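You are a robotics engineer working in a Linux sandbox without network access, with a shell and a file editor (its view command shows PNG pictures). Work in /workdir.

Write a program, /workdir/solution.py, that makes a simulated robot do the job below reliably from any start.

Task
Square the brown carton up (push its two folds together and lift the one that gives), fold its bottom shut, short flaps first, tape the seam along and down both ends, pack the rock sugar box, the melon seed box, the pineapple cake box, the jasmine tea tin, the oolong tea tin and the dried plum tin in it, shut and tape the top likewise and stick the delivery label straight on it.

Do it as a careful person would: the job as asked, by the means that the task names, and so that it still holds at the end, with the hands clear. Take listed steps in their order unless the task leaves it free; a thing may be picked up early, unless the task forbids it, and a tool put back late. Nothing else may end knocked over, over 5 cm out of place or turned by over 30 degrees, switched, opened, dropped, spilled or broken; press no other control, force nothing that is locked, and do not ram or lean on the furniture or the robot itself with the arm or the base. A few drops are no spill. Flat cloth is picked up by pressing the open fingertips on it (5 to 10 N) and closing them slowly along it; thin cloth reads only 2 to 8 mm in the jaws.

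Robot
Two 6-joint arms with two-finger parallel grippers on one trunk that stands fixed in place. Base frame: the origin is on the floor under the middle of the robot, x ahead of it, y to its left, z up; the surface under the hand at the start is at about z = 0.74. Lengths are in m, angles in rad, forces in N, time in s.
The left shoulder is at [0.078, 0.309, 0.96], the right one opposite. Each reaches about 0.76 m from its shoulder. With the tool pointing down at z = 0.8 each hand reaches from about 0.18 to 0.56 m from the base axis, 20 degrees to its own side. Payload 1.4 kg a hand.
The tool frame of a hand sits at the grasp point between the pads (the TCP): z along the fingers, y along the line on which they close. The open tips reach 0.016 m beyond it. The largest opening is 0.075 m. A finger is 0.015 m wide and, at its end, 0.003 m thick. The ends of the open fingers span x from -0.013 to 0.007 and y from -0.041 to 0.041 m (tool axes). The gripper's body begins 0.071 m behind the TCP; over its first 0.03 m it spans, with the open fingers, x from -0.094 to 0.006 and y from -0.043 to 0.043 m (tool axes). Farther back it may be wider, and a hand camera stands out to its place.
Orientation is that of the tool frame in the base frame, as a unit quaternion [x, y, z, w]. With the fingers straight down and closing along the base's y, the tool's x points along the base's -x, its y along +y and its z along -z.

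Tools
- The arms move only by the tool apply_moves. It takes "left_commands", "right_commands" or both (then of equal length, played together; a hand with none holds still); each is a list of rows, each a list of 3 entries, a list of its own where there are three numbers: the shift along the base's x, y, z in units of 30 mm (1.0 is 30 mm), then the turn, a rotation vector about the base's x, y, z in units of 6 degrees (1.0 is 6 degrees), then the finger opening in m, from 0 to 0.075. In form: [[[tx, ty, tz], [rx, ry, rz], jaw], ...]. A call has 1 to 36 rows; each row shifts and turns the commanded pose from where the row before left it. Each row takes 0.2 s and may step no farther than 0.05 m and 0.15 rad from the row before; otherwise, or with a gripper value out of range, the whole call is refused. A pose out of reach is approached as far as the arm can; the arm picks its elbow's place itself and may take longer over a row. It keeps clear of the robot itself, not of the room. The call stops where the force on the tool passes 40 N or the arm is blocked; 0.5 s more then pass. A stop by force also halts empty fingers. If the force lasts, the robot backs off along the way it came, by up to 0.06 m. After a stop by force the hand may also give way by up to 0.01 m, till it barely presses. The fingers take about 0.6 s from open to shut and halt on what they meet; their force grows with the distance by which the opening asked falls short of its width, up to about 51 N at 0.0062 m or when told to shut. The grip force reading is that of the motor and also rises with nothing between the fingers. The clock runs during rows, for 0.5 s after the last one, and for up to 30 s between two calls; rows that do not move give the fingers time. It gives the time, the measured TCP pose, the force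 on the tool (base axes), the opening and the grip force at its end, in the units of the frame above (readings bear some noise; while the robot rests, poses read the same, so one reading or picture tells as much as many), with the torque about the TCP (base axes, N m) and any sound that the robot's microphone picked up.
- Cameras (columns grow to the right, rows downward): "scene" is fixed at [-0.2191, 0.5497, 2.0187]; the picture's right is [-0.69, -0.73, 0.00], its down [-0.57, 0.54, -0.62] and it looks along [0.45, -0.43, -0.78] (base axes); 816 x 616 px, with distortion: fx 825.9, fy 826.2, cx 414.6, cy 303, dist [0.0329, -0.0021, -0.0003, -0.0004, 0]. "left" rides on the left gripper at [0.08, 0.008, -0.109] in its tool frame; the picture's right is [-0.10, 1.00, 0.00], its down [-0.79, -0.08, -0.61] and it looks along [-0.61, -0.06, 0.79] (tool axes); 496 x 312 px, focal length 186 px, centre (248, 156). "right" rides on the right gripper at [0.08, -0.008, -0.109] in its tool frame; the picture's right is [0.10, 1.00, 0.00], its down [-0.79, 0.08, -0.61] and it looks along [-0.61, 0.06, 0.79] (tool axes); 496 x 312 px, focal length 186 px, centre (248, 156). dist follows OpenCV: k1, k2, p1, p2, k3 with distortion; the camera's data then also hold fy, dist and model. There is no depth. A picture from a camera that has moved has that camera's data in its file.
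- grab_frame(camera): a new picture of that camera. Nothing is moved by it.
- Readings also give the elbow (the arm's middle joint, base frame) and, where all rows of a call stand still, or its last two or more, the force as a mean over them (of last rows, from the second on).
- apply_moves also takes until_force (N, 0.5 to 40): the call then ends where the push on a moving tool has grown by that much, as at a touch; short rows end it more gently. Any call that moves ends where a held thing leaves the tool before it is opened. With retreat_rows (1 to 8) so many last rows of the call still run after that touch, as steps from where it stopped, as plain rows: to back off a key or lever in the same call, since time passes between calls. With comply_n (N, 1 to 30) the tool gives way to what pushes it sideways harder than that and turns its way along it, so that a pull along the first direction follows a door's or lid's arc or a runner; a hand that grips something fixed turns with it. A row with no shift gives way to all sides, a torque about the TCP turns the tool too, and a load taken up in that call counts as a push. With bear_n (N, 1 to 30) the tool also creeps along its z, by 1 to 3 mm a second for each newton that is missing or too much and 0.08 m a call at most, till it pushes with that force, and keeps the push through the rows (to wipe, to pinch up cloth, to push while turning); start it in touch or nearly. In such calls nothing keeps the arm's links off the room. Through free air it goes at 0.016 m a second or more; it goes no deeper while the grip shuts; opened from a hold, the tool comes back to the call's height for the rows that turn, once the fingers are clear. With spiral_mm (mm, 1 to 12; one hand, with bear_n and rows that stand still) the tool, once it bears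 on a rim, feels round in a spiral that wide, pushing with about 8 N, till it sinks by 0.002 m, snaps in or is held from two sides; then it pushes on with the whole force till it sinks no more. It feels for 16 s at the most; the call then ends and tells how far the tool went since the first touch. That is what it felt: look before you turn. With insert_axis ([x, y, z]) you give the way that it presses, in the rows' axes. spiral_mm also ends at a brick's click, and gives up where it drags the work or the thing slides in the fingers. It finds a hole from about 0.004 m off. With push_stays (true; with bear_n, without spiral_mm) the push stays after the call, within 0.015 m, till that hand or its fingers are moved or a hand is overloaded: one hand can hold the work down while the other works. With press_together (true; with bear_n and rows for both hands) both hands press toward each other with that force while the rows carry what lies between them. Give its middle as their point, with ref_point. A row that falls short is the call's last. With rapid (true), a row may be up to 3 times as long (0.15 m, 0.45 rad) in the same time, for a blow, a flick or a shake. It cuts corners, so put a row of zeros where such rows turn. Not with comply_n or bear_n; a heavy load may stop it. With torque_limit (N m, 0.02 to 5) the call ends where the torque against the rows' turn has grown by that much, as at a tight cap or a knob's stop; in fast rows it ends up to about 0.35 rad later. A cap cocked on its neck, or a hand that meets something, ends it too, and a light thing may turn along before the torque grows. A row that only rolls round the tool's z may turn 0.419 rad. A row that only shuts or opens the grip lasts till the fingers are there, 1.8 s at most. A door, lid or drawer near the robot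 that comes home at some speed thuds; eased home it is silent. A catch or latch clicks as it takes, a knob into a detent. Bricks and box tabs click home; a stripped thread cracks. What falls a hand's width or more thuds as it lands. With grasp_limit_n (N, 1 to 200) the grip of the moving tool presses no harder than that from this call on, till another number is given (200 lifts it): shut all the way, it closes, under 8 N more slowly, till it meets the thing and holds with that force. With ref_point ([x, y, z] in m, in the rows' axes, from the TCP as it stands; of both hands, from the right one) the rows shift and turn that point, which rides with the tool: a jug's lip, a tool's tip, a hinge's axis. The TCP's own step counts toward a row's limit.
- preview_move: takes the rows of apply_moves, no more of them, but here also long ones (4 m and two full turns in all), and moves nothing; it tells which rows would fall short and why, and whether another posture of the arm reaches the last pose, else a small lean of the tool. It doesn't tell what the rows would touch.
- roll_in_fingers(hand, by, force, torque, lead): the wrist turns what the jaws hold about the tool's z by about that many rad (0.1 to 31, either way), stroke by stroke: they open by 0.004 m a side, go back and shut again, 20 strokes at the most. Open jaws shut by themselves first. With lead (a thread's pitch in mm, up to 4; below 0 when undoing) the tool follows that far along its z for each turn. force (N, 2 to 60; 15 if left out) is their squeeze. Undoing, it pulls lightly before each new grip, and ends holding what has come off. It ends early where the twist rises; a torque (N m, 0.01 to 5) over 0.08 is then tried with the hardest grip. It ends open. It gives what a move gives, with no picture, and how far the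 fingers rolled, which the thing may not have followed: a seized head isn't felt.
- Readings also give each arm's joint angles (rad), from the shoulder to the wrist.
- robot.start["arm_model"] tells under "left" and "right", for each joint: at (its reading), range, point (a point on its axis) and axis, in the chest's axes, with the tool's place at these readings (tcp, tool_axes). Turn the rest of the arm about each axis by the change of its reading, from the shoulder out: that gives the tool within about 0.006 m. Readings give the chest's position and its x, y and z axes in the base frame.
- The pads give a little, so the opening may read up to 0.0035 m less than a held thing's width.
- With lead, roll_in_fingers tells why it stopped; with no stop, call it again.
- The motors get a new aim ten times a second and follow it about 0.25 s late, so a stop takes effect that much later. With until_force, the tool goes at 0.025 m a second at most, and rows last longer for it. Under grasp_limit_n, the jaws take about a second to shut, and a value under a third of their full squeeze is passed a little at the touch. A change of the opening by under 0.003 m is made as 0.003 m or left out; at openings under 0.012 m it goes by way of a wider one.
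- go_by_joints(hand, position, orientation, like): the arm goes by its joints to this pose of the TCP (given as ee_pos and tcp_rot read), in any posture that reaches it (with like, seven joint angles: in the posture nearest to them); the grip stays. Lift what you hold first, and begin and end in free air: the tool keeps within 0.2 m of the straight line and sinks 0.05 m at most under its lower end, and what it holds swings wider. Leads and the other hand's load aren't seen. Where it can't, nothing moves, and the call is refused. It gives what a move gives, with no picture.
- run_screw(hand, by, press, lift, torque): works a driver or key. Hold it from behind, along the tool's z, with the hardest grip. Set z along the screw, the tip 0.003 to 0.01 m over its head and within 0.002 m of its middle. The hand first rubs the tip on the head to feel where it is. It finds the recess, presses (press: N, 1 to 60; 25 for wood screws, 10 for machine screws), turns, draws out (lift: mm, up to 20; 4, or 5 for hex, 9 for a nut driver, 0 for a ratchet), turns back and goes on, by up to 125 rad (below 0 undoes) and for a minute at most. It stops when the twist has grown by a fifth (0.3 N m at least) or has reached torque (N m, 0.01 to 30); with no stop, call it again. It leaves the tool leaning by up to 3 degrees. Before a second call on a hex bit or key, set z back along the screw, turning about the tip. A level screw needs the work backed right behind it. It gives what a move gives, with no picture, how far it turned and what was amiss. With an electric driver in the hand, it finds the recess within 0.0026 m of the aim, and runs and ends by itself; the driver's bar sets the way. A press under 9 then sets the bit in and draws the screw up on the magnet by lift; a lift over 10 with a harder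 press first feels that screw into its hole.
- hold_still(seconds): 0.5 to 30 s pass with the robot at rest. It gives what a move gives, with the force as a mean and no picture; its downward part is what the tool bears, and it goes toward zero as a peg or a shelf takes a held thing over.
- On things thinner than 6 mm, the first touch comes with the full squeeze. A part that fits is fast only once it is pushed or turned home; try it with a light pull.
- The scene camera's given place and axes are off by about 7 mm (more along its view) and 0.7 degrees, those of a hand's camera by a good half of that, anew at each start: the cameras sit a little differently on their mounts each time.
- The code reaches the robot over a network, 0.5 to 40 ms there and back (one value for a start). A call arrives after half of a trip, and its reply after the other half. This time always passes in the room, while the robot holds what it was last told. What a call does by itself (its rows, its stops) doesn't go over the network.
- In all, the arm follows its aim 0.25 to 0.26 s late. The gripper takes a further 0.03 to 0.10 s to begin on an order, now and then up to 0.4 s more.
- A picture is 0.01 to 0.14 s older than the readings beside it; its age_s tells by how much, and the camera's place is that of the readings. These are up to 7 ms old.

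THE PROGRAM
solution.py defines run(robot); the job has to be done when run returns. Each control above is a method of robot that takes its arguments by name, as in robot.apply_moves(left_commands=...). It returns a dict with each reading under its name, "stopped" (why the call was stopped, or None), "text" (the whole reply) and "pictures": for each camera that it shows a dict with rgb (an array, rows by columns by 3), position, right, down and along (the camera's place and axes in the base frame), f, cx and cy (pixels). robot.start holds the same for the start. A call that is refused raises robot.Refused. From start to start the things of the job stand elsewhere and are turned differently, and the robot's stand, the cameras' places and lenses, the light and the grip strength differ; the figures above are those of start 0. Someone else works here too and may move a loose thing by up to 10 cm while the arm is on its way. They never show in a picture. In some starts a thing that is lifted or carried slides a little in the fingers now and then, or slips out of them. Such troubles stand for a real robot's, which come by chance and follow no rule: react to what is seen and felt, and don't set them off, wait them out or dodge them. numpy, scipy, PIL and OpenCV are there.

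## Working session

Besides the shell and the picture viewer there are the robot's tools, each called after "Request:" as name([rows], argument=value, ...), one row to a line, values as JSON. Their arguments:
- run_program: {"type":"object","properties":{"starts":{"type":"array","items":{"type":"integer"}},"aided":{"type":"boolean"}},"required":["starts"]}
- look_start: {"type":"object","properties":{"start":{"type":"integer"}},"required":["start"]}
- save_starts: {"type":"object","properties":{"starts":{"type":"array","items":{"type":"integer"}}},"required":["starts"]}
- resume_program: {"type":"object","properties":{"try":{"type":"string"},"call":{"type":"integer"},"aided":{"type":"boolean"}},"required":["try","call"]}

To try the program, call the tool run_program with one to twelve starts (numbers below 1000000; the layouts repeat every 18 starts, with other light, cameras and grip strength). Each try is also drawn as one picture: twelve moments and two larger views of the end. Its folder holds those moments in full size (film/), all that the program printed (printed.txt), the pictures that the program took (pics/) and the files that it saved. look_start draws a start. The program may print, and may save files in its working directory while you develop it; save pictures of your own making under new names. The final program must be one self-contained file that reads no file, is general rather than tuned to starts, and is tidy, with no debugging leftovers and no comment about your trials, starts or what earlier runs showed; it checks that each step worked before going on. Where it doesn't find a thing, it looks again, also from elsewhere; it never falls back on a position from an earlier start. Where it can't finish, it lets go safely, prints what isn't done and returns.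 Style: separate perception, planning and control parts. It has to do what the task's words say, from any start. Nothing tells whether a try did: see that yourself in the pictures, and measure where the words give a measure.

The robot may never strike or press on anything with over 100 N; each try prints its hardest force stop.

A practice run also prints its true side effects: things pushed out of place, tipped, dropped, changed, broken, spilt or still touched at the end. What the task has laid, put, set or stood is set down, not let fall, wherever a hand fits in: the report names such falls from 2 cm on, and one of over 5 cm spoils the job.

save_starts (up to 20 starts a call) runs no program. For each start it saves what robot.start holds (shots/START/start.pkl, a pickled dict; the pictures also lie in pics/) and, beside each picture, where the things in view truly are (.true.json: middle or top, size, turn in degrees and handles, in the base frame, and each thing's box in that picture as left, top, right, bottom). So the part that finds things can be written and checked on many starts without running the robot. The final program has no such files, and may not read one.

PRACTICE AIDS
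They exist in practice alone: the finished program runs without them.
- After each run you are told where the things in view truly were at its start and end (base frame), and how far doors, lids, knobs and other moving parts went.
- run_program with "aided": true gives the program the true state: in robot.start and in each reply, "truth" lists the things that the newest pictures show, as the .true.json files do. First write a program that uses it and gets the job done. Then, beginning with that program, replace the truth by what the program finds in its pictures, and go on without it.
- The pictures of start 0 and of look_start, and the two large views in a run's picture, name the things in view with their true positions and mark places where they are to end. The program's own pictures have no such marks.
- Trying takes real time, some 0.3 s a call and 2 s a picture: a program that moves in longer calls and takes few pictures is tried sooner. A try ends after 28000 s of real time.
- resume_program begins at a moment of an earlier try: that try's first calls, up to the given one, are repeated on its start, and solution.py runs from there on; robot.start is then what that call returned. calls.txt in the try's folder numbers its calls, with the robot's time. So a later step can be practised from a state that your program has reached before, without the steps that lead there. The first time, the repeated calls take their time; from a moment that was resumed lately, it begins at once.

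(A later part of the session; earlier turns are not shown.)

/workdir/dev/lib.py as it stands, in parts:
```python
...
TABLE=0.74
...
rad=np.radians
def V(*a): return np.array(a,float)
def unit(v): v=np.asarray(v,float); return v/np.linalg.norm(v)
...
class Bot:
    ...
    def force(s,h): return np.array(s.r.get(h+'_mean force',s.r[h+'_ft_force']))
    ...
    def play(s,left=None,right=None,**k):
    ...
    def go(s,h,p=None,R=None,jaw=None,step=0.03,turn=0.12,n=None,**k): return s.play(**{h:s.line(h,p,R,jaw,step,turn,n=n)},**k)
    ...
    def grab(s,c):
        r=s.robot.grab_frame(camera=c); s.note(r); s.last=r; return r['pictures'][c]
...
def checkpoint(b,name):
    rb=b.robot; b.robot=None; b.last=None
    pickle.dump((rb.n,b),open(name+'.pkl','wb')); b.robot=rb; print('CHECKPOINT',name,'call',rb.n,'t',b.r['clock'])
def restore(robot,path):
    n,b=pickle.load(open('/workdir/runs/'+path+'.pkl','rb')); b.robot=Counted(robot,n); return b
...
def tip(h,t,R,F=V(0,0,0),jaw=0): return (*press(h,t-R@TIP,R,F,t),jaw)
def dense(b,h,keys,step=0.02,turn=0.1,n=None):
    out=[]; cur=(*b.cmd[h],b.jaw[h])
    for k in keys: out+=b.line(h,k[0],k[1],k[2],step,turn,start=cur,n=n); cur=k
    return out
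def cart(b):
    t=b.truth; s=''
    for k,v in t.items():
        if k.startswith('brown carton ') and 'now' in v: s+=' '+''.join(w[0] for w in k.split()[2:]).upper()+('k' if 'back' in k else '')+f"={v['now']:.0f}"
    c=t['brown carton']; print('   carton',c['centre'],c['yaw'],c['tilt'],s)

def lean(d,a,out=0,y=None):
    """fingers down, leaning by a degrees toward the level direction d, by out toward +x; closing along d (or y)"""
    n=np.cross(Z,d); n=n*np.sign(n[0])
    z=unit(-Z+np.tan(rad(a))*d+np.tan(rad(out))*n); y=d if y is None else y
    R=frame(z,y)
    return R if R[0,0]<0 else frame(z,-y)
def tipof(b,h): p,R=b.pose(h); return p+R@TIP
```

View /workdir/v/a.png

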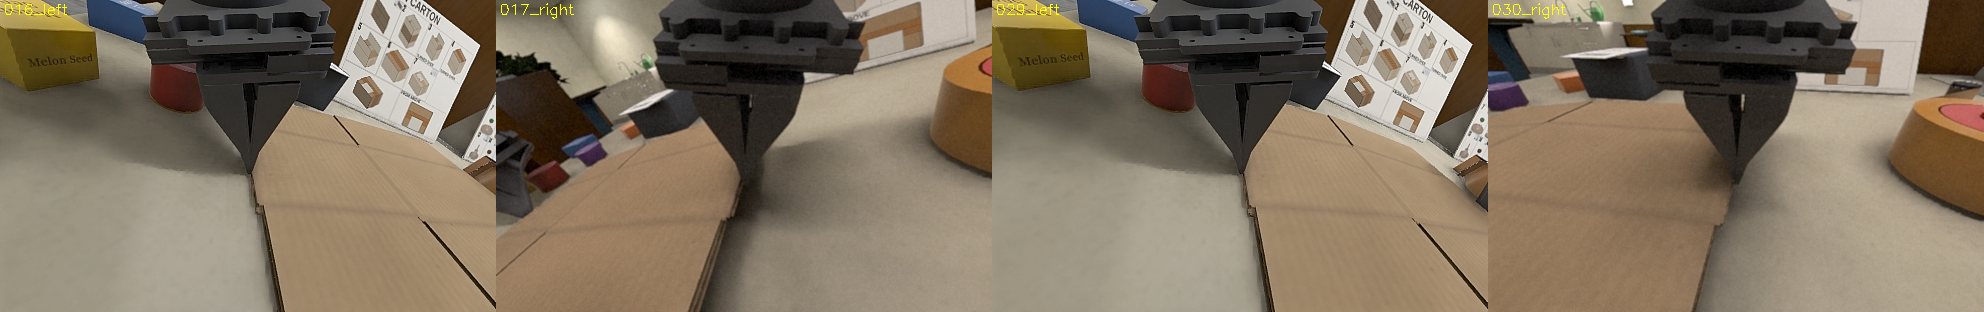

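```bash
cd /workdir; cat dev/lib.py; cat solution.py; ls runs
```

```text
import numpy as np, time, cv2
from scipy.spatial.transform import Rotation as Rot
np.set_printoptions(precision=4,suppress=True,linewidth=160)
TABLE=0.74
X,Y,Z=np.eye(3)
rad=np.radians
def V(*a): return np.array(a,float)
def unit(v): v=np.asarray(v,float); return v/np.linalg.norm(v)
def rot(axis,ang): return Rot.from_rotvec(unit(axis)*ang).as_matrix()
def rotvec(R): return Rot.from_matrix(R).as_rotvec()
def frame(z,y):
    z=unit(z); y=unit(y-z*np.dot(y,z)); return np.column_stack([np.cross(y,z),y,z])
def aim(az,pitch,roll=0):
    """tool frame: fingers toward azimuth az, pitch below horizontal, rolled (degrees)"""
    az,pitch=rad(az),rad(pitch)
    z=V(np.cos(az)*np.cos(pitch),np.sin(az)*np.cos(pitch),-np.sin(pitch))
    return frame(z,V(-np.sin(az),np.cos(az),0))@rot(Z,rad(roll))
LO=V(-2.583,-1.536,0.035,-1.536,0.035,-2.059); HI=V(3.019,2.059,3.054,1.536,3.107,2.059)
SIDE={'left':1,'right':-1}
R0=np.array([[0,0,1],[0,1,0],[-1,0,0.]])
def fk(hand,q,links=False):
    s=SIDE[hand]; b=V(0.06,0.3*s,0.96)
    A=rot(Z,-s*q[0]); sh=b+A@V(0.02,0,0)
    A=A@rot(Y,q[1]); el=sh+A@V(0,0,0.264)
    A=A@rot(Y,q[2]-np.pi/2); j4=el+A@V(0.245,0,0.06)
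    A=A@rot(Y,q[3]); w=j4+A@V(0.074,0,0)
    A=A@rot(Z,s*(q[4]-np.pi/2))@rot(X,-s*q[5])
    R=A@R0; p=w+R@V(0.044,0,0.1664)
    return (p,R,np.array([sh,el,j4,w])) if links else (p,R)
L1,L2=0.264,np.hypot(0.245,0.06); BEND=np.arctan2(0.245,0.06)
def ik(hand,p,R):
    """joint angles and margin (rad; negative if not reachable)"""
    s=SIDE[hand]; w=p-R@V(0.044,0,0.1664)-V(0.06,0.3*s,0.96)
    az=np.arctan2(w[1],w[0]); A=rot(Z,az); z=A.T@R[:,2]
    yaw=np.arcsin(np.clip(z[1],-1,1)); best=None
    pitch=np.arctan2(-z[2],z[0])
    if pitch<-np.pi/2: pitch+=2*np.pi
    r=np.hypot(w[0],w[1])-0.02-0.074*np.cos(pitch); h=w[2]+0.074*np.sin(pitch)
    d=np.hypot(r,h); c=(d*d-L1*L1-L2*L2)/(2*L1*L2)
    e=np.arccos(np.clip(c,-1,1))
    q2=np.arctan2(r,h)-np.arctan2(L2*np.sin(e),L1+L2*np.cos(e))
    q3=e-BEND+np.pi/2
    q4=pitch-q2-(q3-np.pi/2)
    B=(A@rot(Y,pitch)@rot(Z,yaw)).T@R@R0.T
    q=V(-s*az,q2,q3,q4,np.pi/2+s*yaw,-s*np.arctan2(B[2,1],B[1,1]))
    m=min((q-LO).min(),(HI-q).min(),(L1+L2-d)*10)
    return q,m
def q6(r,h): return np.delete(np.array(r[h+'_joint angles']),2)

class Bot:
    def __init__(s,robot,cmd=None):
        s.robot=robot; s.r=robot.start; s.cmd={}; s.jaw={}; s.truth={}
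        for h in SIDE: s.cmd[h]=s.pose(h); s.jaw[h]=s.r[h+'_width']
        s.note(s.r)
    def note(s,r):
        for t in r.get('truth',[]): s.truth[t['name']]=t
    def pose(s,h): return np.array(s.r[h+'_ee_pos']),Rot.from_quat(s.r[h+'_tcp_rot']).as_matrix()
    def force(s,h): return np.array(s.r.get(h+'_mean force',s.r[h+'_ft_force']))
    def call(s,**k):
        s.r=s.robot.apply_moves(**k); s.note(s.r)
        extra=[l for l in s.r['text'].split('\n') if not l.startswith(('left_','right_','chest','clock')) and 'joints allow' not in l and 'stops so far' not in l and l!=s.r['stopped']]
        if extra or s.r['stopped']: print('   !',s.r['clock'],s.r['stopped'],extra)
        return s.r
    def rows(s,h,path):
        p,R=s.cmd[h]; out=[]
        for (p2,R2,j) in path:
            out.append([((p2-p)/0.03).tolist(),(np.degrees(rotvec(R2@R.T))/6).tolist(),float(np.clip(j,0,0.075))]); p,R=p2,R2
        return out
    def play(s,left=None,right=None,**k):
        paths={h:p for h,p in (('left',left),('right',right)) if p}
        n=max(len(p) for p in paths.values())
        for h in paths: paths[h]=paths[h]+[paths[h][-1]]*(n-len(paths[h]))
        for i in range(0,n,36):
            r=s.call(**{h+'_commands':s.rows(h,p[i:i+36]) for h,p in paths.items()},**k)
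            short='out of reach' in r['text']
            for h,p in paths.items():
                e=p[i:i+36][-1]; s.cmd[h]=e[:2]; s.jaw[h]=e[2]
                if r['stopped'] or short: s.cmd[h]=s.pose(h)
            if r['stopped'] or short: return False
        return True
    def line(s,h,p=None,R=None,jaw=None,step=0.03,turn=0.12,start=None,n=None):
        p0,Ra=(start or s.cmd[h])[:2]; p=p0 if p is None else np.asarray(p,float); R=Ra if R is None else R
        jaw=(start[2] if start and len(start)>2 else s.jaw[h]) if jaw is None else jaw
        w=rotvec(R@Ra.T); n=n or max(1,int(np.ceil(max(np.linalg.norm(p-p0)/step,np.linalg.norm(w)/turn))))
        return [(p0+(p-p0)*t,Rot.from_rotvec(w*t).as_matrix()@Ra,jaw) for t in np.arange(1,n+1)/n]
    def jline(s,h,p,R,jaw=None,start=None,step=0.04,turn=0.13):
        p0,Ra=(start or s.cmd[h])[:2]; jaw=s.jaw[h] if jaw is None else jaw
        qa,_=ik(h,p0,Ra); qb,m=ik(h,np.asarray(p,float),R)
        if m<0: raise ValueError(f'unreachable {h} {p} {qb} {m}')
        for n in range(1,200):
            P=[fk(h,qa+(qb-qa)*t) for t in np.arange(n+1)/n]
            if all(np.linalg.norm(a[0]-b[0])<step and np.linalg.norm(rotvec(a[1]@b[1].T))<turn for a,b in zip(P,P[1:])): break
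        return [(a,b,jaw) for a,b in P[1:]]
    def go(s,h,p=None,R=None,jaw=None,step=0.03,turn=0.12,n=None,**k): return s.play(**{h:s.line(h,p,R,jaw,step,turn,n=n)},**k)
    def jgo(s,h,p,R,jaw=None): return s.play(**{h:s.jline(h,p,R,jaw)})
    def grab(s,c):
        r=s.robot.grab_frame(camera=c); s.note(r); s.last=r; return r['pictures'][c]
    def show(s,h,tag=''):
        p,R=s.pose(h); print(f"{tag} t={s.r['clock']} {h[0]} p={p} err={(p-s.cmd[h][0])*1000} rerr={np.degrees(rotvec(R@s.cmd[h][1].T)).round(1)} F={s.force(h)} T={s.r[h+'_ft_torque']} w={s.r[h+'_width']} g={s.r[h+'_gripper_force']}")

CAM={'left':V(0.08,0.008,-0.109),'right':V(0.08,-0.008,-0.109)}
def view_pose(target,az,pitch,dist,off=20,roll=0):
    """tool pose with the camera at dist from target, which lies off degrees from the tool z"""
    R=aim(az,pitch,roll); d=R@V(-np.sin(rad(off)),0,np.cos(rad(off)))
    return np.asarray(target)-d*dist-R@V(0.08,0,-0.109),R
def save(name,pic,flip=False):
    im=pic['rgb'][:,:,::-1]
    cv2.imwrite(name+'.png',im[::-1,::-1] if flip else im)
def project(pic,P):
    d=np.atleast_2d(P)-pic['position']; z=d@pic['along']; x=d@pic['right']/z; y=d@pic['down']/z
    if 'dist' in pic:
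        k1,k2,p1,p2,k3=pic['dist']; r=x*x+y*y; g=1+r*(k1+r*(k2+r*k3))
        x,y=x*g+2*p1*x*y+p2*(r+2*x*x),y*g+p1*(r+2*y*y)+2*p2*x*y
    return np.stack([pic['cx']+pic['f']*x,pic['cy']+pic.get('fy',pic['f'])*y],-1)
def rays(pic,uv):
    uv=np.atleast_2d(np.asarray(uv,float)); K=np.array([[pic['f'],0,pic['cx']],[0,pic.get('fy',pic['f']),pic['cy']],[0,0,1]])
    n=cv2.undistortPoints(uv[:,None],K,np.array(pic.get('dist',np.zeros(5)),float))[:,0]
    return n[:,:1]*pic['right']+n[:,1:]*pic['down']+pic['along']
def on_plane(pic,uv,z):
    d=rays(pic,uv); return pic['position']+d*((z-pic['position'][2])/d[:,2:])
def loadpic(f):
    import json
    f=f[:-4] if f.endswith('.png') else f
    p={k:(np.array(v) if isinstance(v,list) else v) for k,v in json.load(open(f+'.json')).items()}
    p['rgb']=cv2.imread(f+'.png')[:,:,::-1].copy(); return p
def ortho(pic,o,ex,ey,w,h,res):
    """view of the plane through o (picture middle); ex to the right, ey down"""
    a,b=np.meshgrid((np.arange(w)-w/2)*res,(np.arange(h)-h/2)*res)
    uv=project(pic,(o+a[...,None]*ex+b[...,None]*ey).reshape(-1,3)).reshape(h,w,2).astype(np.float32)
    return cv2.remap(pic['rgb'],uv[...,0],uv[...,1],cv2.INTER_CUBIC)
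import pickle,os
class Counted:
    def __init__(s,robot,n=0): s._r=robot; s.n=n; s.start=robot.start
    def __getattr__(s,k):
        f=getattr(s._r,k)
        if k=='Refused': return f
        def g(**a):
            s.n+=1; return f(**a)
        return g
def checkpoint(b,name):
    rb=b.robot; b.robot=None; b.last=None
    pickle.dump((rb.n,b),open(name+'.pkl','wb')); b.robot=rb; print('CHECKPOINT',name,'call',rb.n,'t',b.r['clock'])
def restore(robot,path):
    n,b=pickle.load(open('/workdir/runs/'+path+'.pkl','rb')); b.robot=Counted(robot,n); return b
def settle(b,h,p,R,n=3,tol=0.003):
    for i in range(n):
        pm,Rm=b.pose(h)
        if np.linalg.norm(pm-p)<tol and np.linalg.norm(rotvec(R@Rm.T))<0.02: break
        b.go(h,b.cmd[h][0]+p-pm,R@Rm.T@b.cmd[h][1])
KQ=V(80,80,80,10,10,10)
def jac(h,q):
    p,R=fk(h,q); J=np.zeros((6,6))
    for i in range(6):
        d=np.zeros(6); d[i]=1e-5; p2,R2=fk(h,q+d); J[:3,i]=(p2-p)/1e-5; J[3:,i]=rotvec(R2@R.T)/1e-5
    return J
def press(h,p,R,F=V(0,0,0),at=None,T=V(0,0,0)):
    """command that holds the tool at p,R while it pushes with F at the point at"""
    q,m=ik(h,p,R); T=T+(np.cross(at-p,F) if at is not None else 0)
    qc=q+jac(h,q).T@np.r_[F,T]/KQ
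    if m<0 or (qc<LO).any() or (qc>HI).any(): raise ValueError(f'press limit {h} {p} {qc.round(2)} {m:.2f}')
    return fk(h,np.clip(qc,LO+0.01,HI-0.01))
TIP=V(-0.003,0,0.016)
def tip(h,t,R,F=V(0,0,0),jaw=0): return (*press(h,t-R@TIP,R,F,t),jaw)
def dense(b,h,keys,step=0.02,turn=0.1,n=None):
    out=[]; cur=(*b.cmd[h],b.jaw[h])
    for k in keys: out+=b.line(h,k[0],k[1],k[2],step,turn,start=cur,n=n); cur=k
    return out
def cart(b):
    t=b.truth; s=''
    for k,v in t.items():
        if k.startswith('brown carton ') and 'now' in v: s+=' '+''.join(w[0] for w in k.split()[2:]).upper()+('k' if 'back' in k else '')+f"={v['now']:.0f}"
    c=t['brown carton']; print('   carton',c['centre'],c['yaw'],c['tilt'],s)

def lean(d,a,out=0,y=None):
    """fingers down, leaning by a degrees toward the level direction d, by out toward +x; closing along d (or y)"""
    n=np.cross(Z,d); n=n*np.sign(n[0])
    z=unit(-Z+np.tan(rad(a))*d+np.tan(rad(out))*n); y=d if y is None else y
    R=frame(z,y)
    return R if R[0,0]<0 else frame(z,-y)
def tipof(b,h): p,R=b.pose(h); return p+R@TIP
import sys; sys.path.insert(0,'/workdir/dev')
from lib import *
def run(robot):
    b=Bot(Counted(robot))
    c=b.truth['brown carton']; yaw=c['yaw']
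    e=V(np.cos(rad(yaw)),np.sin(rad(yaw)),0); A=V(*c['centre'])-0.11*e; A[2]=TABLE; B=A+0.22*e; C=A+0.37*e
    RL=lean(e,25,10); J=0
    b.play(left=b.jline('left',A-0.012*e+0.15*Z,lean(e,35,25),J),right=b.jline('right',C+0.03*e+0.15*Z,lean(-e,0,15),J))
    b.go('left',A-0.012*e+0.07*Z,RL)
    b.play(left=dense(b,'left',[tip('left',A-0.012*e,RL,-3*Z,J)])); tl=tipof(b,'left'); print(tl-A)
    for pr in (20,0,35):
        RR=lean(-e,pr,20)
        b.go('right',C+0.03*e+0.05*Z,RR)
        b.play(right=dense(b,'right',[tip('right',C+0.025*e,RR,-2*Z,J)])); tr=tipof(b,'right'); print(tr-C)
        C1=C-0.008*e; C1[2]=tr[2]+0.004
        b.play(right=dense(b,'right',[tip('right',C1+0.033*e,RR,0*Z,J)],n=2))
        for F,dz in ((3,0),(12,0),(20,0.002),(26,0.005),(30,0.012),(30,0.025)):
            ok=b.play(left=dense(b,'left',[tip('left',tl,RL,-(3+F/3)*Z+F*e*0.7,J)],n=5),right=dense(b,'right',[tip('right',C1+0.005*e+dz*Z,RR,-F*e,J)],n=5))
            print(F,b.force('left'),b.force('right'),b.pose('right')[0],b.truth['brown carton left wall']['now'],b.truth['brown carton']['tilt'])
            if not ok or b.truth['brown carton left wall']['now']>5: break
        b.grab('left'); b.grab('right')
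        if b.truth['brown carton left wall']['now']>5: break
        b.play(left=dense(b,'left',[tip('left',tl,RL,-3*Z,J)],n=8),right=dense(b,'right',[tip('right',C1+0.02*e+0.005*Z,RR,0*Z,J)],n=8))
    b.go('left',n=1); b.v=(A,e,tl,RL,C1,RR); checkpoint(b,'a')
002_start0
003_start3
004_start3
005_start3
006_start3
007_start3
008_start3
009_start3
010_start15
011_start15
012_start0
```

```bash
cd /workdir; ls runs/012_start0 runs/012_start0/pics; cat runs/012_start0/printed.txt | tail -30; cat dev/mont.py; cat shots/0/pics/000_scene.true.json | head -c 5000
```

```text
runs/012_start0:
a.pkl
calls.txt
film
film.png
pics
printed.txt
solution.py

runs/012_start0/pics:
000_left.json
000_left.png
000_right.json
000_right.png
000_scene.json
000_scene.png
016_left.json
016_left.png
017_right.json
017_right.png
029_left.json
029_left.png
030_right.json
030_right.png
[-0.0071  0.0166  0.0028]
[ 0.0018 -0.0248  0.0059]
3 [0.  2.3 4.2] [ 1.1 -1.3 -0.2] [ 0.4145 -0.4079  0.7625] 2.0 0
12 [-2.1  7.4  7.3] [ 0.1 -8.5 -0.3] [ 0.4126 -0.4036  0.7634] 2.0 0
20 [-0.7 12.4 10. ] [  1.6 -17.6  -0.2] [ 0.412  -0.401   0.7644] 2.0 0
26 [-1.6 18.4 10.7] [  1.2 -21.8   0.7] [ 0.4095 -0.3984  0.7678] 2.0 1
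30 [-0.2 19.1 12.5] [  0.6 -25.4  -0.2] [ 0.408  -0.3953  0.7758] 2.0 2
30 [-1.5 21.6 13.8] [  2.6 -25.8   0.7] [ 0.4079 -0.395   0.7887] 2.0 4
   ! 23.4 stopped in row 3 (right hand): the force on the tool passed its limit at 40 N (the readings are from after the stop); the commanded pose is now the measured one []
[-0.0012 -0.0248  0.0047]
3 [ 0.8  0.5 -0.3] [ 0.7 -3.5 -0.2] [ 0.4164 -0.4056  0.7593] 2.0 0
12 [-2.4  8.8  4.1] [  1.4 -11.   -0.1] [ 0.4138 -0.401   0.7585] 2.0 0
20 [-1.9 14.4  8.2] [  2.  -17.9   0. ] [ 0.4122 -0.3979  0.7593] 2.0 0
26 [-1.7 18.2 10.5] [  2.  -22.5   0.7] [ 0.4101 -0.3945  0.7614] 3.4 0
30 [-2.8 22.1 11.1] [  2.5 -25.7   2.4] [ 0.4098 -0.3916  0.7698] 6.7 0
CHECKPOINT a call 26 t 32.6
import sys,cv2,numpy as np,glob
def mont(files,out,cols=3,scale=1.0,crop=None,gain=1.0):
    ims=[]
    for f in files:
        im=cv2.imread(f)
        if ('left' in f.split('/')[-1] or 'right' in f.split('/')[-1]) and im.shape[0]==312: im=im[::-1,::-1]
        elif crop: im=im[crop[1]:crop[3],crop[0]:crop[2]]
        im=cv2.resize(im,None,fx=scale,fy=scale,interpolation=cv2.INTER_CUBIC if scale>1 else cv2.INTER_AREA)
        im=(255*(im/255.)**(1/gain)).astype(np.uint8).copy()
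        cv2.putText(im,f.split('/')[-1][:-4],(3,14),0,0.5,(0,255,255),1); ims.append(im)
    H=max(i.shape[0] for i in ims); W=max(i.shape[1] for i in ims); cols=min(cols,len(ims))
    M=np.zeros((H*((len(ims)+cols-1)//cols),W*cols,3),np.uint8)
    for k,i in enumerate(ims): M[k//cols*H:k//cols*H+i.shape[0],k%cols*W:k%cols*W+i.shape[1]]=i
    cv2.imwrite(out,M)
if __name__=='__main__':
    import argparse
    a=argparse.ArgumentParser(); a.add_argument('files',nargs='+'); a.add_argument('-c',type=int,default=3); a.add_argument('-s',type=float,default=1); a.add_argument('-g',type=float,default=1.3); a.add_argument('-k',default=None); a.add_argument('-o',default='/workdir/v/a.png')
    a=a.parse_args(); mont(a.files,a.o,a.c,a.s,[int(x) for x in a.k.split(',')] if a.k else None,a.g)
{"time_s": 0.0, "things": [{"name": "brown carton", "centre": [0.411, -0.158, 0.742], "size": [0.22, 0.101, 0.004], "yaw": -86.0, "tilt": 0, "foot_top_z": [0.74, 0.743], "box": [401, 332, 495, 384]}, {"name": "rock sugar box", "centre": [0.603, 0.145, 0.758], "size": [0.048, 0.066, 0.036], "yaw": 8.0, "tilt": 0, "foot_top_z": [0.74, 0.776], "box": [248, 334, 294, 380]}, {"name": "brown carton inside", "top": [0.366, -0.162, 0.818], "size": [0.208, 0.138], "yaw": -86.0}, {"name": "melon seed box", "centre": [0.45, 0.15, 0.759], "size": [0.05, 0.068, 0.038], "yaw": 157.0, "tilt": 0, "foot_top_z": [0.74, 0.778], "box": [298, 388, 339, 411]}, {"name": "pineapple cake box", "centre": [0.66, -0.007, 0.755], "size": [0.05, 0.062, 0.03], "yaw": -118.0, "tilt": 0, "foot_top_z": [0.74, 0.77], "box": [301, 279, 332, 316]}, {"name": "jasmine tea tin", "centre": [0.34, 0.171, 0.76], "size": [0.052, 0.052, 0.04], "yaw": -101.0, "tilt": 0, "foot_top_z": [0.74, 0.78], "box": [336, 453, 346, 469]}, {"name": "oolong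 tea tin", "centre": [0.47, 0.046, 0.76], "size": [0.052, 0.052, 0.04], "yaw": 104.0, "tilt": 0, "foot_top_z": [0.74, 0.78], "box": [344, 352, 373, 387]}, {"name": "dried plum tin", "centre": [0.544, 0.015, 0.757], "size": [0.05, 0.05, 0.034], "yaw": -81.0, "tilt": 0, "foot_top_z": [0.74, 0.774], "box": [332, 322, 359, 354]}, {"name": "delivery label", "centre": [0.629, -0.14, 0.815], "size": [0.076, 0.114, 0.0], "yaw": -90.0, "tilt": 0, "foot_top_z": [0.814, 0.816], "box": [343, 226, 410, 277]}, {"name": "brown carton front bottom flap", "centre": [0.322, -0.165, 0.742], "handles": [[0.29, -0.132, 0.742]], "moves": "turns", "axis": [-0.07, 1.0, 0.0], "pivot": [0.36, -0.162, 0.742], "now": 0.0, "shut_open": [90.0, 0.0], "box": [443, 333, 546, 407]}, {"name": "brown carton left bottom flap", "centre": [0.324, -0.13, 0.748], "handles": [[0.296, -0.156, 0.749]], "moves": "turns", "axis": [0.07, -1.0, 0.03], "pivot": [0.362, -0.127, 0.748], "now": 0.0, "shut_open": [90.0, 0.0], "box": [441, 332, 522, 404]}, {"name": "brown carton back bottom flap", "centre": [0.333, -0.314, 0.751], "handles": [[0.306, -0.352, 0.751]], "moves": "turns", "axis": [0.07, -1.0, 0.0], "pivot": [0.371, -0.312, 0.751], "now": 0.0, "shut_open": [90.0, 0.0], "box": [494, 270, 591, 354]}, {"name": "brown carton left wall", "centre": [0.408, -0.123, 0.748], "moves": "turns", "axis": [-1.0, -0.07, 0.0], "pivot": [0.414, -0.198, 0.749], "now": 2.0, "shut_open": [90.0, 0.0], "box": [402, 305, 492, 381]}, {"name": "brown carton back wall", "centre": [0.422, -0.308, 0.751], "moves": "turns", "axis": [-1.0, -0.07, 0.0], "pivot": [0.43, -0.418, 0.749], "now": 178.0, "shut_open": [90.0, 0.0], "box": [453, 246, 562, 333]}, {"name": "brown carton front top flap", "centre": [0.5, -0.152, 0.742], "handles": [[0.529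, -0.15, 0.742]], "moves": "turns", "axis": [0.07, -1.0, 0.0], "pivot": [0.461, -0.155, 0.742], "now": 0.0, "shut_open": [90.0, 0.0], "box": [374, 285, 453, 351]}, {"name": "brown carton left top flap", "centre": [0.493, -0.117, 0.748], "handles": [[0.523, -0.115, 0.748]], "moves": "turns", "axis": [-0.07, 1.0, -0.03], "pivot": [0.455, -0.12, 0.748], "now": 0.0, "shut_open": [90.0, 0.0], "box": [375, 286, 454, 351]}]}
```

View /workdir/start0/pics/000_scene.png

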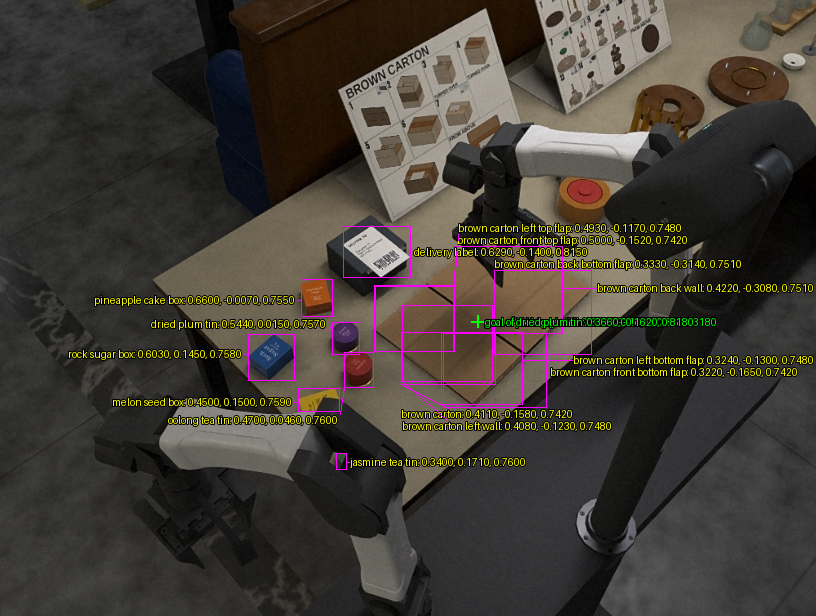

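```bash
cd /workdir
cat > solution.py <<'E'
import sys; sys.path.insert(0,'/workdir/dev')
from lib import *
def run(robot):
    b=restore(robot,'012_start0/a'); A,e,tl,RL,C1,RR=b.v; J=0
    B=A+0.22*e
    for th,F in ((10,15),(15,10),(20,8),(30,6),(40,5),(50,5),(60,5),(70,5),(80,5),(90,5)):
        C=B+0.15*(np.cos(rad(th))*e+np.sin(rad(th))*Z)
        d=unit(A-C); R=lean(-e,min(th*0.5,35),20+th*0.3)
        # keep the fold 8 mm above the tip
        t=C+0.008*R[:,2]+0.003*e
        ok=b.play(left=dense(b,'left',[tip('left',tl,RL,-(3+F/3)*Z+F*e*0.7,J)],n=4),right=dense(b,'right',[tip('right',t,R,F*d,J)],n=4))
        print(th,b.force('left'),b.force('right'),(tipof(b,'right')-t)*1000); cart(b)
        if th in (20,50,90): b.grab('scene'); b.grab('left'); b.grab('right')
        if not ok: break
    b.go('left',n=1); checkpoint(b,'b')
E
```

```text
(no output)
```

Request:
resume_program(try="012_start0", call=26, aided=true)

```text
start 0: the program ran to its end; ended at 46 s after 20 calls; force stops 1, the hardest at 40 N; side effects: tea carton left is still touched; tea carton right is still touched; picture: runs/013_start0/film.png
truly, at the start (base frame, m): brown carton middle [0.411, -0.158, 0.742], turned -86.0 degrees; rock sugar box middle [0.603, 0.145, 0.758], turned 8.0 degrees; brown carton inside top [0.366, -0.162, 0.818], turned -86.0 degrees; melon seed box middle [0.45, 0.15, 0.759], turned 157.0 degrees; pineapple cake box middle [0.66, -0.007, 0.755], turned -118.0 degrees; jasmine tea tin middle [0.34, 0.171, 0.76], turned -101.0 degrees; oolong tea tin middle [0.47, 0.046, 0.76], turned 104.0 degrees; dried plum tin middle [0.544, 0.015, 0.757], turned -81.0 degrees; delivery label middle [0.629, -0.14, 0.815], turned -90.0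 degrees; brown carton front bottom flap middle [0.322, -0.165, 0.742], turned to 0.0 degrees (shut 90.0, open 0.0); brown carton left bottom flap middle [0.324, -0.13, 0.748], turned to 0.0 degrees (shut 90.0, open 0.0); brown carton back bottom flap middle [0.333, -0.314, 0.751], turned to 0.0 degrees (shut 90.0, open 0.0); brown carton left wall middle [0.408, -0.123, 0.748], turned to 2.0 degrees (shut 90.0, open 0.0); brown carton back wall middle [0.422, -0.308, 0.751], turned to 178.0 degrees (shut 90.0, open 0.0); brown carton front top flap middle [0.5, -0.152, 0.742], turned to 0.0 degrees (shut 90.0, open 0.0); brown carton left top flap middle [0.493, -0.117, 0.748], turned to 0.0 degrees (shut 90.0, open 0.0)
truly, at the end (base frame, m): brown carton middle [0.426, -0.12, 0.794], turned -76.0 degrees; rock sugar box middle [0.603, 0.145, 0.758], turned 8.0 degrees; brown carton inside top [0.373, -0.096, 0.862], turned -76.0 degrees; melon seed box middle [0.45, 0.15, 0.759], turned 157.0 degrees; pineapple cake box middle [0.66, -0.007, 0.755], turned -118.0 degrees; jasmine tea tin middle [0.34, 0.171, 0.76], turned -101.0 degrees; oolong tea tin middle [0.47, 0.046, 0.76], turned 104.0 degrees; dried plum tin middle [0.545, 0.016, 0.757], turned -82.0 degrees; delivery label middle [0.629, -0.14, 0.815], turned -90.0 degrees; brown carton left wall middle [0.417, -0.085, 0.786], turned to 5.0 degrees (shut 90.0, open 0.0); brown carton right wall middle [0.465, -0.275, 0.889], turned to 5.0 degrees (shut 90.0, open 0.0); brown carton left bottom flap middle [0.334, -0.107, 0.786], turned to 0.0 degrees (shut 90.0, open 0.0); brown carton right bottom flap middle [0.383, -0.296, 0.888], turned to -0.1 degrees (shut 90.0, open 0.0); brown carton back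 wall middle [0.456, -0.24, 0.881], turned to 175.0 degrees (shut 90.0, open 0.0); brown carton left top flap middle [0.499, -0.064, 0.787], turned to 0.0 degrees (shut 90.0, open 0.0); brown carton right top flap middle [0.547, -0.254, 0.889], turned to -0.1 degrees (shut 90.0, open 0.0)
truly, parts that move: brown carton front bottom flap turns from 90 (shut) to 0 (open) degrees: 0 at the start, 0 to 0 on the way, 0 at the end; brown carton left bottom flap turns from 90 (shut) to 0 (open) degrees: 0 at the start, 0 to 0 on the way, 0 at the end; brown carton back bottom flap turns from 90 (shut) to 0 (open) degrees: 0 at the start, 0 to 0.1 on the way, 0.1 at the end; brown carton left wall turns from 90 (shut) to 0 (open) degrees: 2 at the start, 2 to 6.8 on the way, 5 at the end; brown carton back wall turns from 90 (shut) to 0 (open) degrees: 178 at the start, 173.2 to 178 on the way, 175 at the end; brown carton front top flap turns from 90 (shut) to 0 (open) degrees: 0 at the start, 0 to 0 on the way, -0 at the end; brown carton left top flap turns from 90 (shut) to 0 (open) degrees: 0 at the start, 0 to 0 on the way, 0 at the end; brown carton back top flap turns from 90 (shut) to 0 (open) degrees: 0 at the start, 0 to 0.1 on the way, 0.1 at the end
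10 [-0.5 10.   5.8] [ 1.6 -9.9 -0.6] [-19.4759  21.2063  -7.3563]
   carton [0.406, -0.138, 0.742] -88.0 0  FBF=0 LBF=0 BBFk=0 LW=5 BWk=175 FTF=-0 LTF=0 BTFk=0 RW=7 RBF=-0
15 [-0.3  7.9  5.7] [ 0.6 -6.6 -0.4] [-17.7737  17.0818 -10.9271]
   carton [0.406, -0.138, 0.744] -88.0 1  FBF=0 LBF=0 BBFk=0 LW=5 BWk=175 FTF=-0 LTF=0 BTFk=0 RW=7 RBF=-0
20 [-0.6  5.3  3.9] [ 0.3 -6.  -1.2] [-10.6876  13.8397  -7.7633]
   carton [0.408, -0.138, 0.749] -87.0 4  FBF=0 LBF=0 BBFk=0 LW=5 BWk=175 FTF=-0 LTF=0 BTFk=0 RW=7 RBF=-0
30 [-1.2  3.8  3.3] [ 1.9 -6.1  0. ] [-5.1522  5.4096 -6.1999]
   carton [0.409, -0.137, 0.756] -87.0 8  FBF=0 LBF=0 BBFk=0 LW=5 BWk=175 FTF=-0 LTF=0 BTFk=0 RW=5 RBF=-0
40 [-0.9  3.9  2.4] [ 1.1 -6.   0.6] [ 0.5158 -4.395  -3.4655]
   carton [0.411, -0.135, 0.764] -86.0 12  FBF=0 LBF=0 BBFk=0 LW=5 BWk=175 FTF=-0 LTF=0 BTFk=0 RW=5 RBF=-0
50 [-1.1  4.4  2.8] [ 1.9 -7.9  1.2] [  5.1273 -16.7924  -2.467 ]
   carton [0.411, -0.134, 0.77] -85.0 15  FBF=0 LBF=0 BBFk=0 LW=5 BWk=175 FTF=-0 LTF=0 BTFk=0 RW=5 RBF=-0
60 [0.4 4.2 3.5] [ 1.4 -9.4  1.9] [ 14.1438 -30.0189   1.9691]
   carton [0.414, -0.132, 0.776] -83.0 18  FBF=0 LBF=0 BBFk=0 LW=5 BWk=175 FTF=-0 LTF=0 BTFk=0 RW=5 RBF=-0
70 [0.1 4.8 3.9] [  2.5 -11.    3.8] [ 27.196  -44.2383   8.6859]
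   carton [0.417, -0.129, 0.781] -81.0 21  FBF=0 LBF=0 BBFk=0 LW=5 BWk=175 FTF=-0 LTF=0 BTFk=0 RW=5 RBF=-0
80 [-0.6  5.2  3.5] [  1.3 -14.5   5.7] [ 40.4798 -56.2124  22.6405]
   carton [0.421, -0.125, 0.788] -79.0 25  FBF=0 LBF=0 BBFk=0 LW=5 BWk=175 FTF=-0 LTF=0 BTFk=0 RW=5 RBF=-0
90 [-0.2  5.2  4.9] [  4.6 -15.9   8. ] [ 55.6719 -66.9712  43.6896]
   carton [0.426, -0.12, 0.795] -76.0 29  FBF=0 LBF=0 BBFk=0 LW=5 BWk=175 FTF=-0 LTF=0 BTFk=0 RW=5 RBF=-0
CHECKPOINT b call 46 t 46.5
```

```bash
cd /workdir; cat > solution.py <<'E'
import sys; sys.path.insert(0,'/workdir/dev')
from lib import *
def run(robot):
    b=restore(robot,'012_start0/a'); A,e,tl,RL,C1,RR=b.v; J=0
    c=b.truth['brown carton']; cart(b)
    e=V(np.cos(rad(c['yaw'])),np.sin(rad(c['yaw'])),0); A=V(*c['centre'])-0.11*e; A[2]=TABLE
    B=A+0.22*e; n=np.cross(Z,e)
    for th,F in ((8,28),(11,28),(15,27),(20,25),(30,20),(40,16),(50,14),(60,12),(70,10),(80,10),(90,10)):
        C=B+0.15*(np.cos(rad(th))*e+np.sin(rad(th))*Z)
        d=unit(A-C); R=lean(-e,min(th*0.3,25),20+th*0.3)
        t=C+0.008*R[:,2]+0.003*e
        ok=b.play(left=dense(b,'left',[tip('left',tl,RL,-(3+F/3)*Z+F*e*0.7,J)],n=5),right=dense(b,'right',[tip('right',t,R,F*d,J)],n=5))
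        b.go('right',n=2)
        a=rad(b.truth['brown carton left wall']['now']); lev=0.033*np.sin(a)/np.sqrt(0.0709+0.066*np.cos(a))
        print(th,b.force('left'),b.force('right'),(tipof(b,'right')-t)*1000,'M',np.linalg.norm(b.force('right'))*lev); cart(b)
        if th in (20,50,90): b.grab('scene'); b.grab('left'); b.grab('right')
        if not ok: break
    b.go('left',n=1); checkpoint(b,'b')
E
```

```text
(no output)
```

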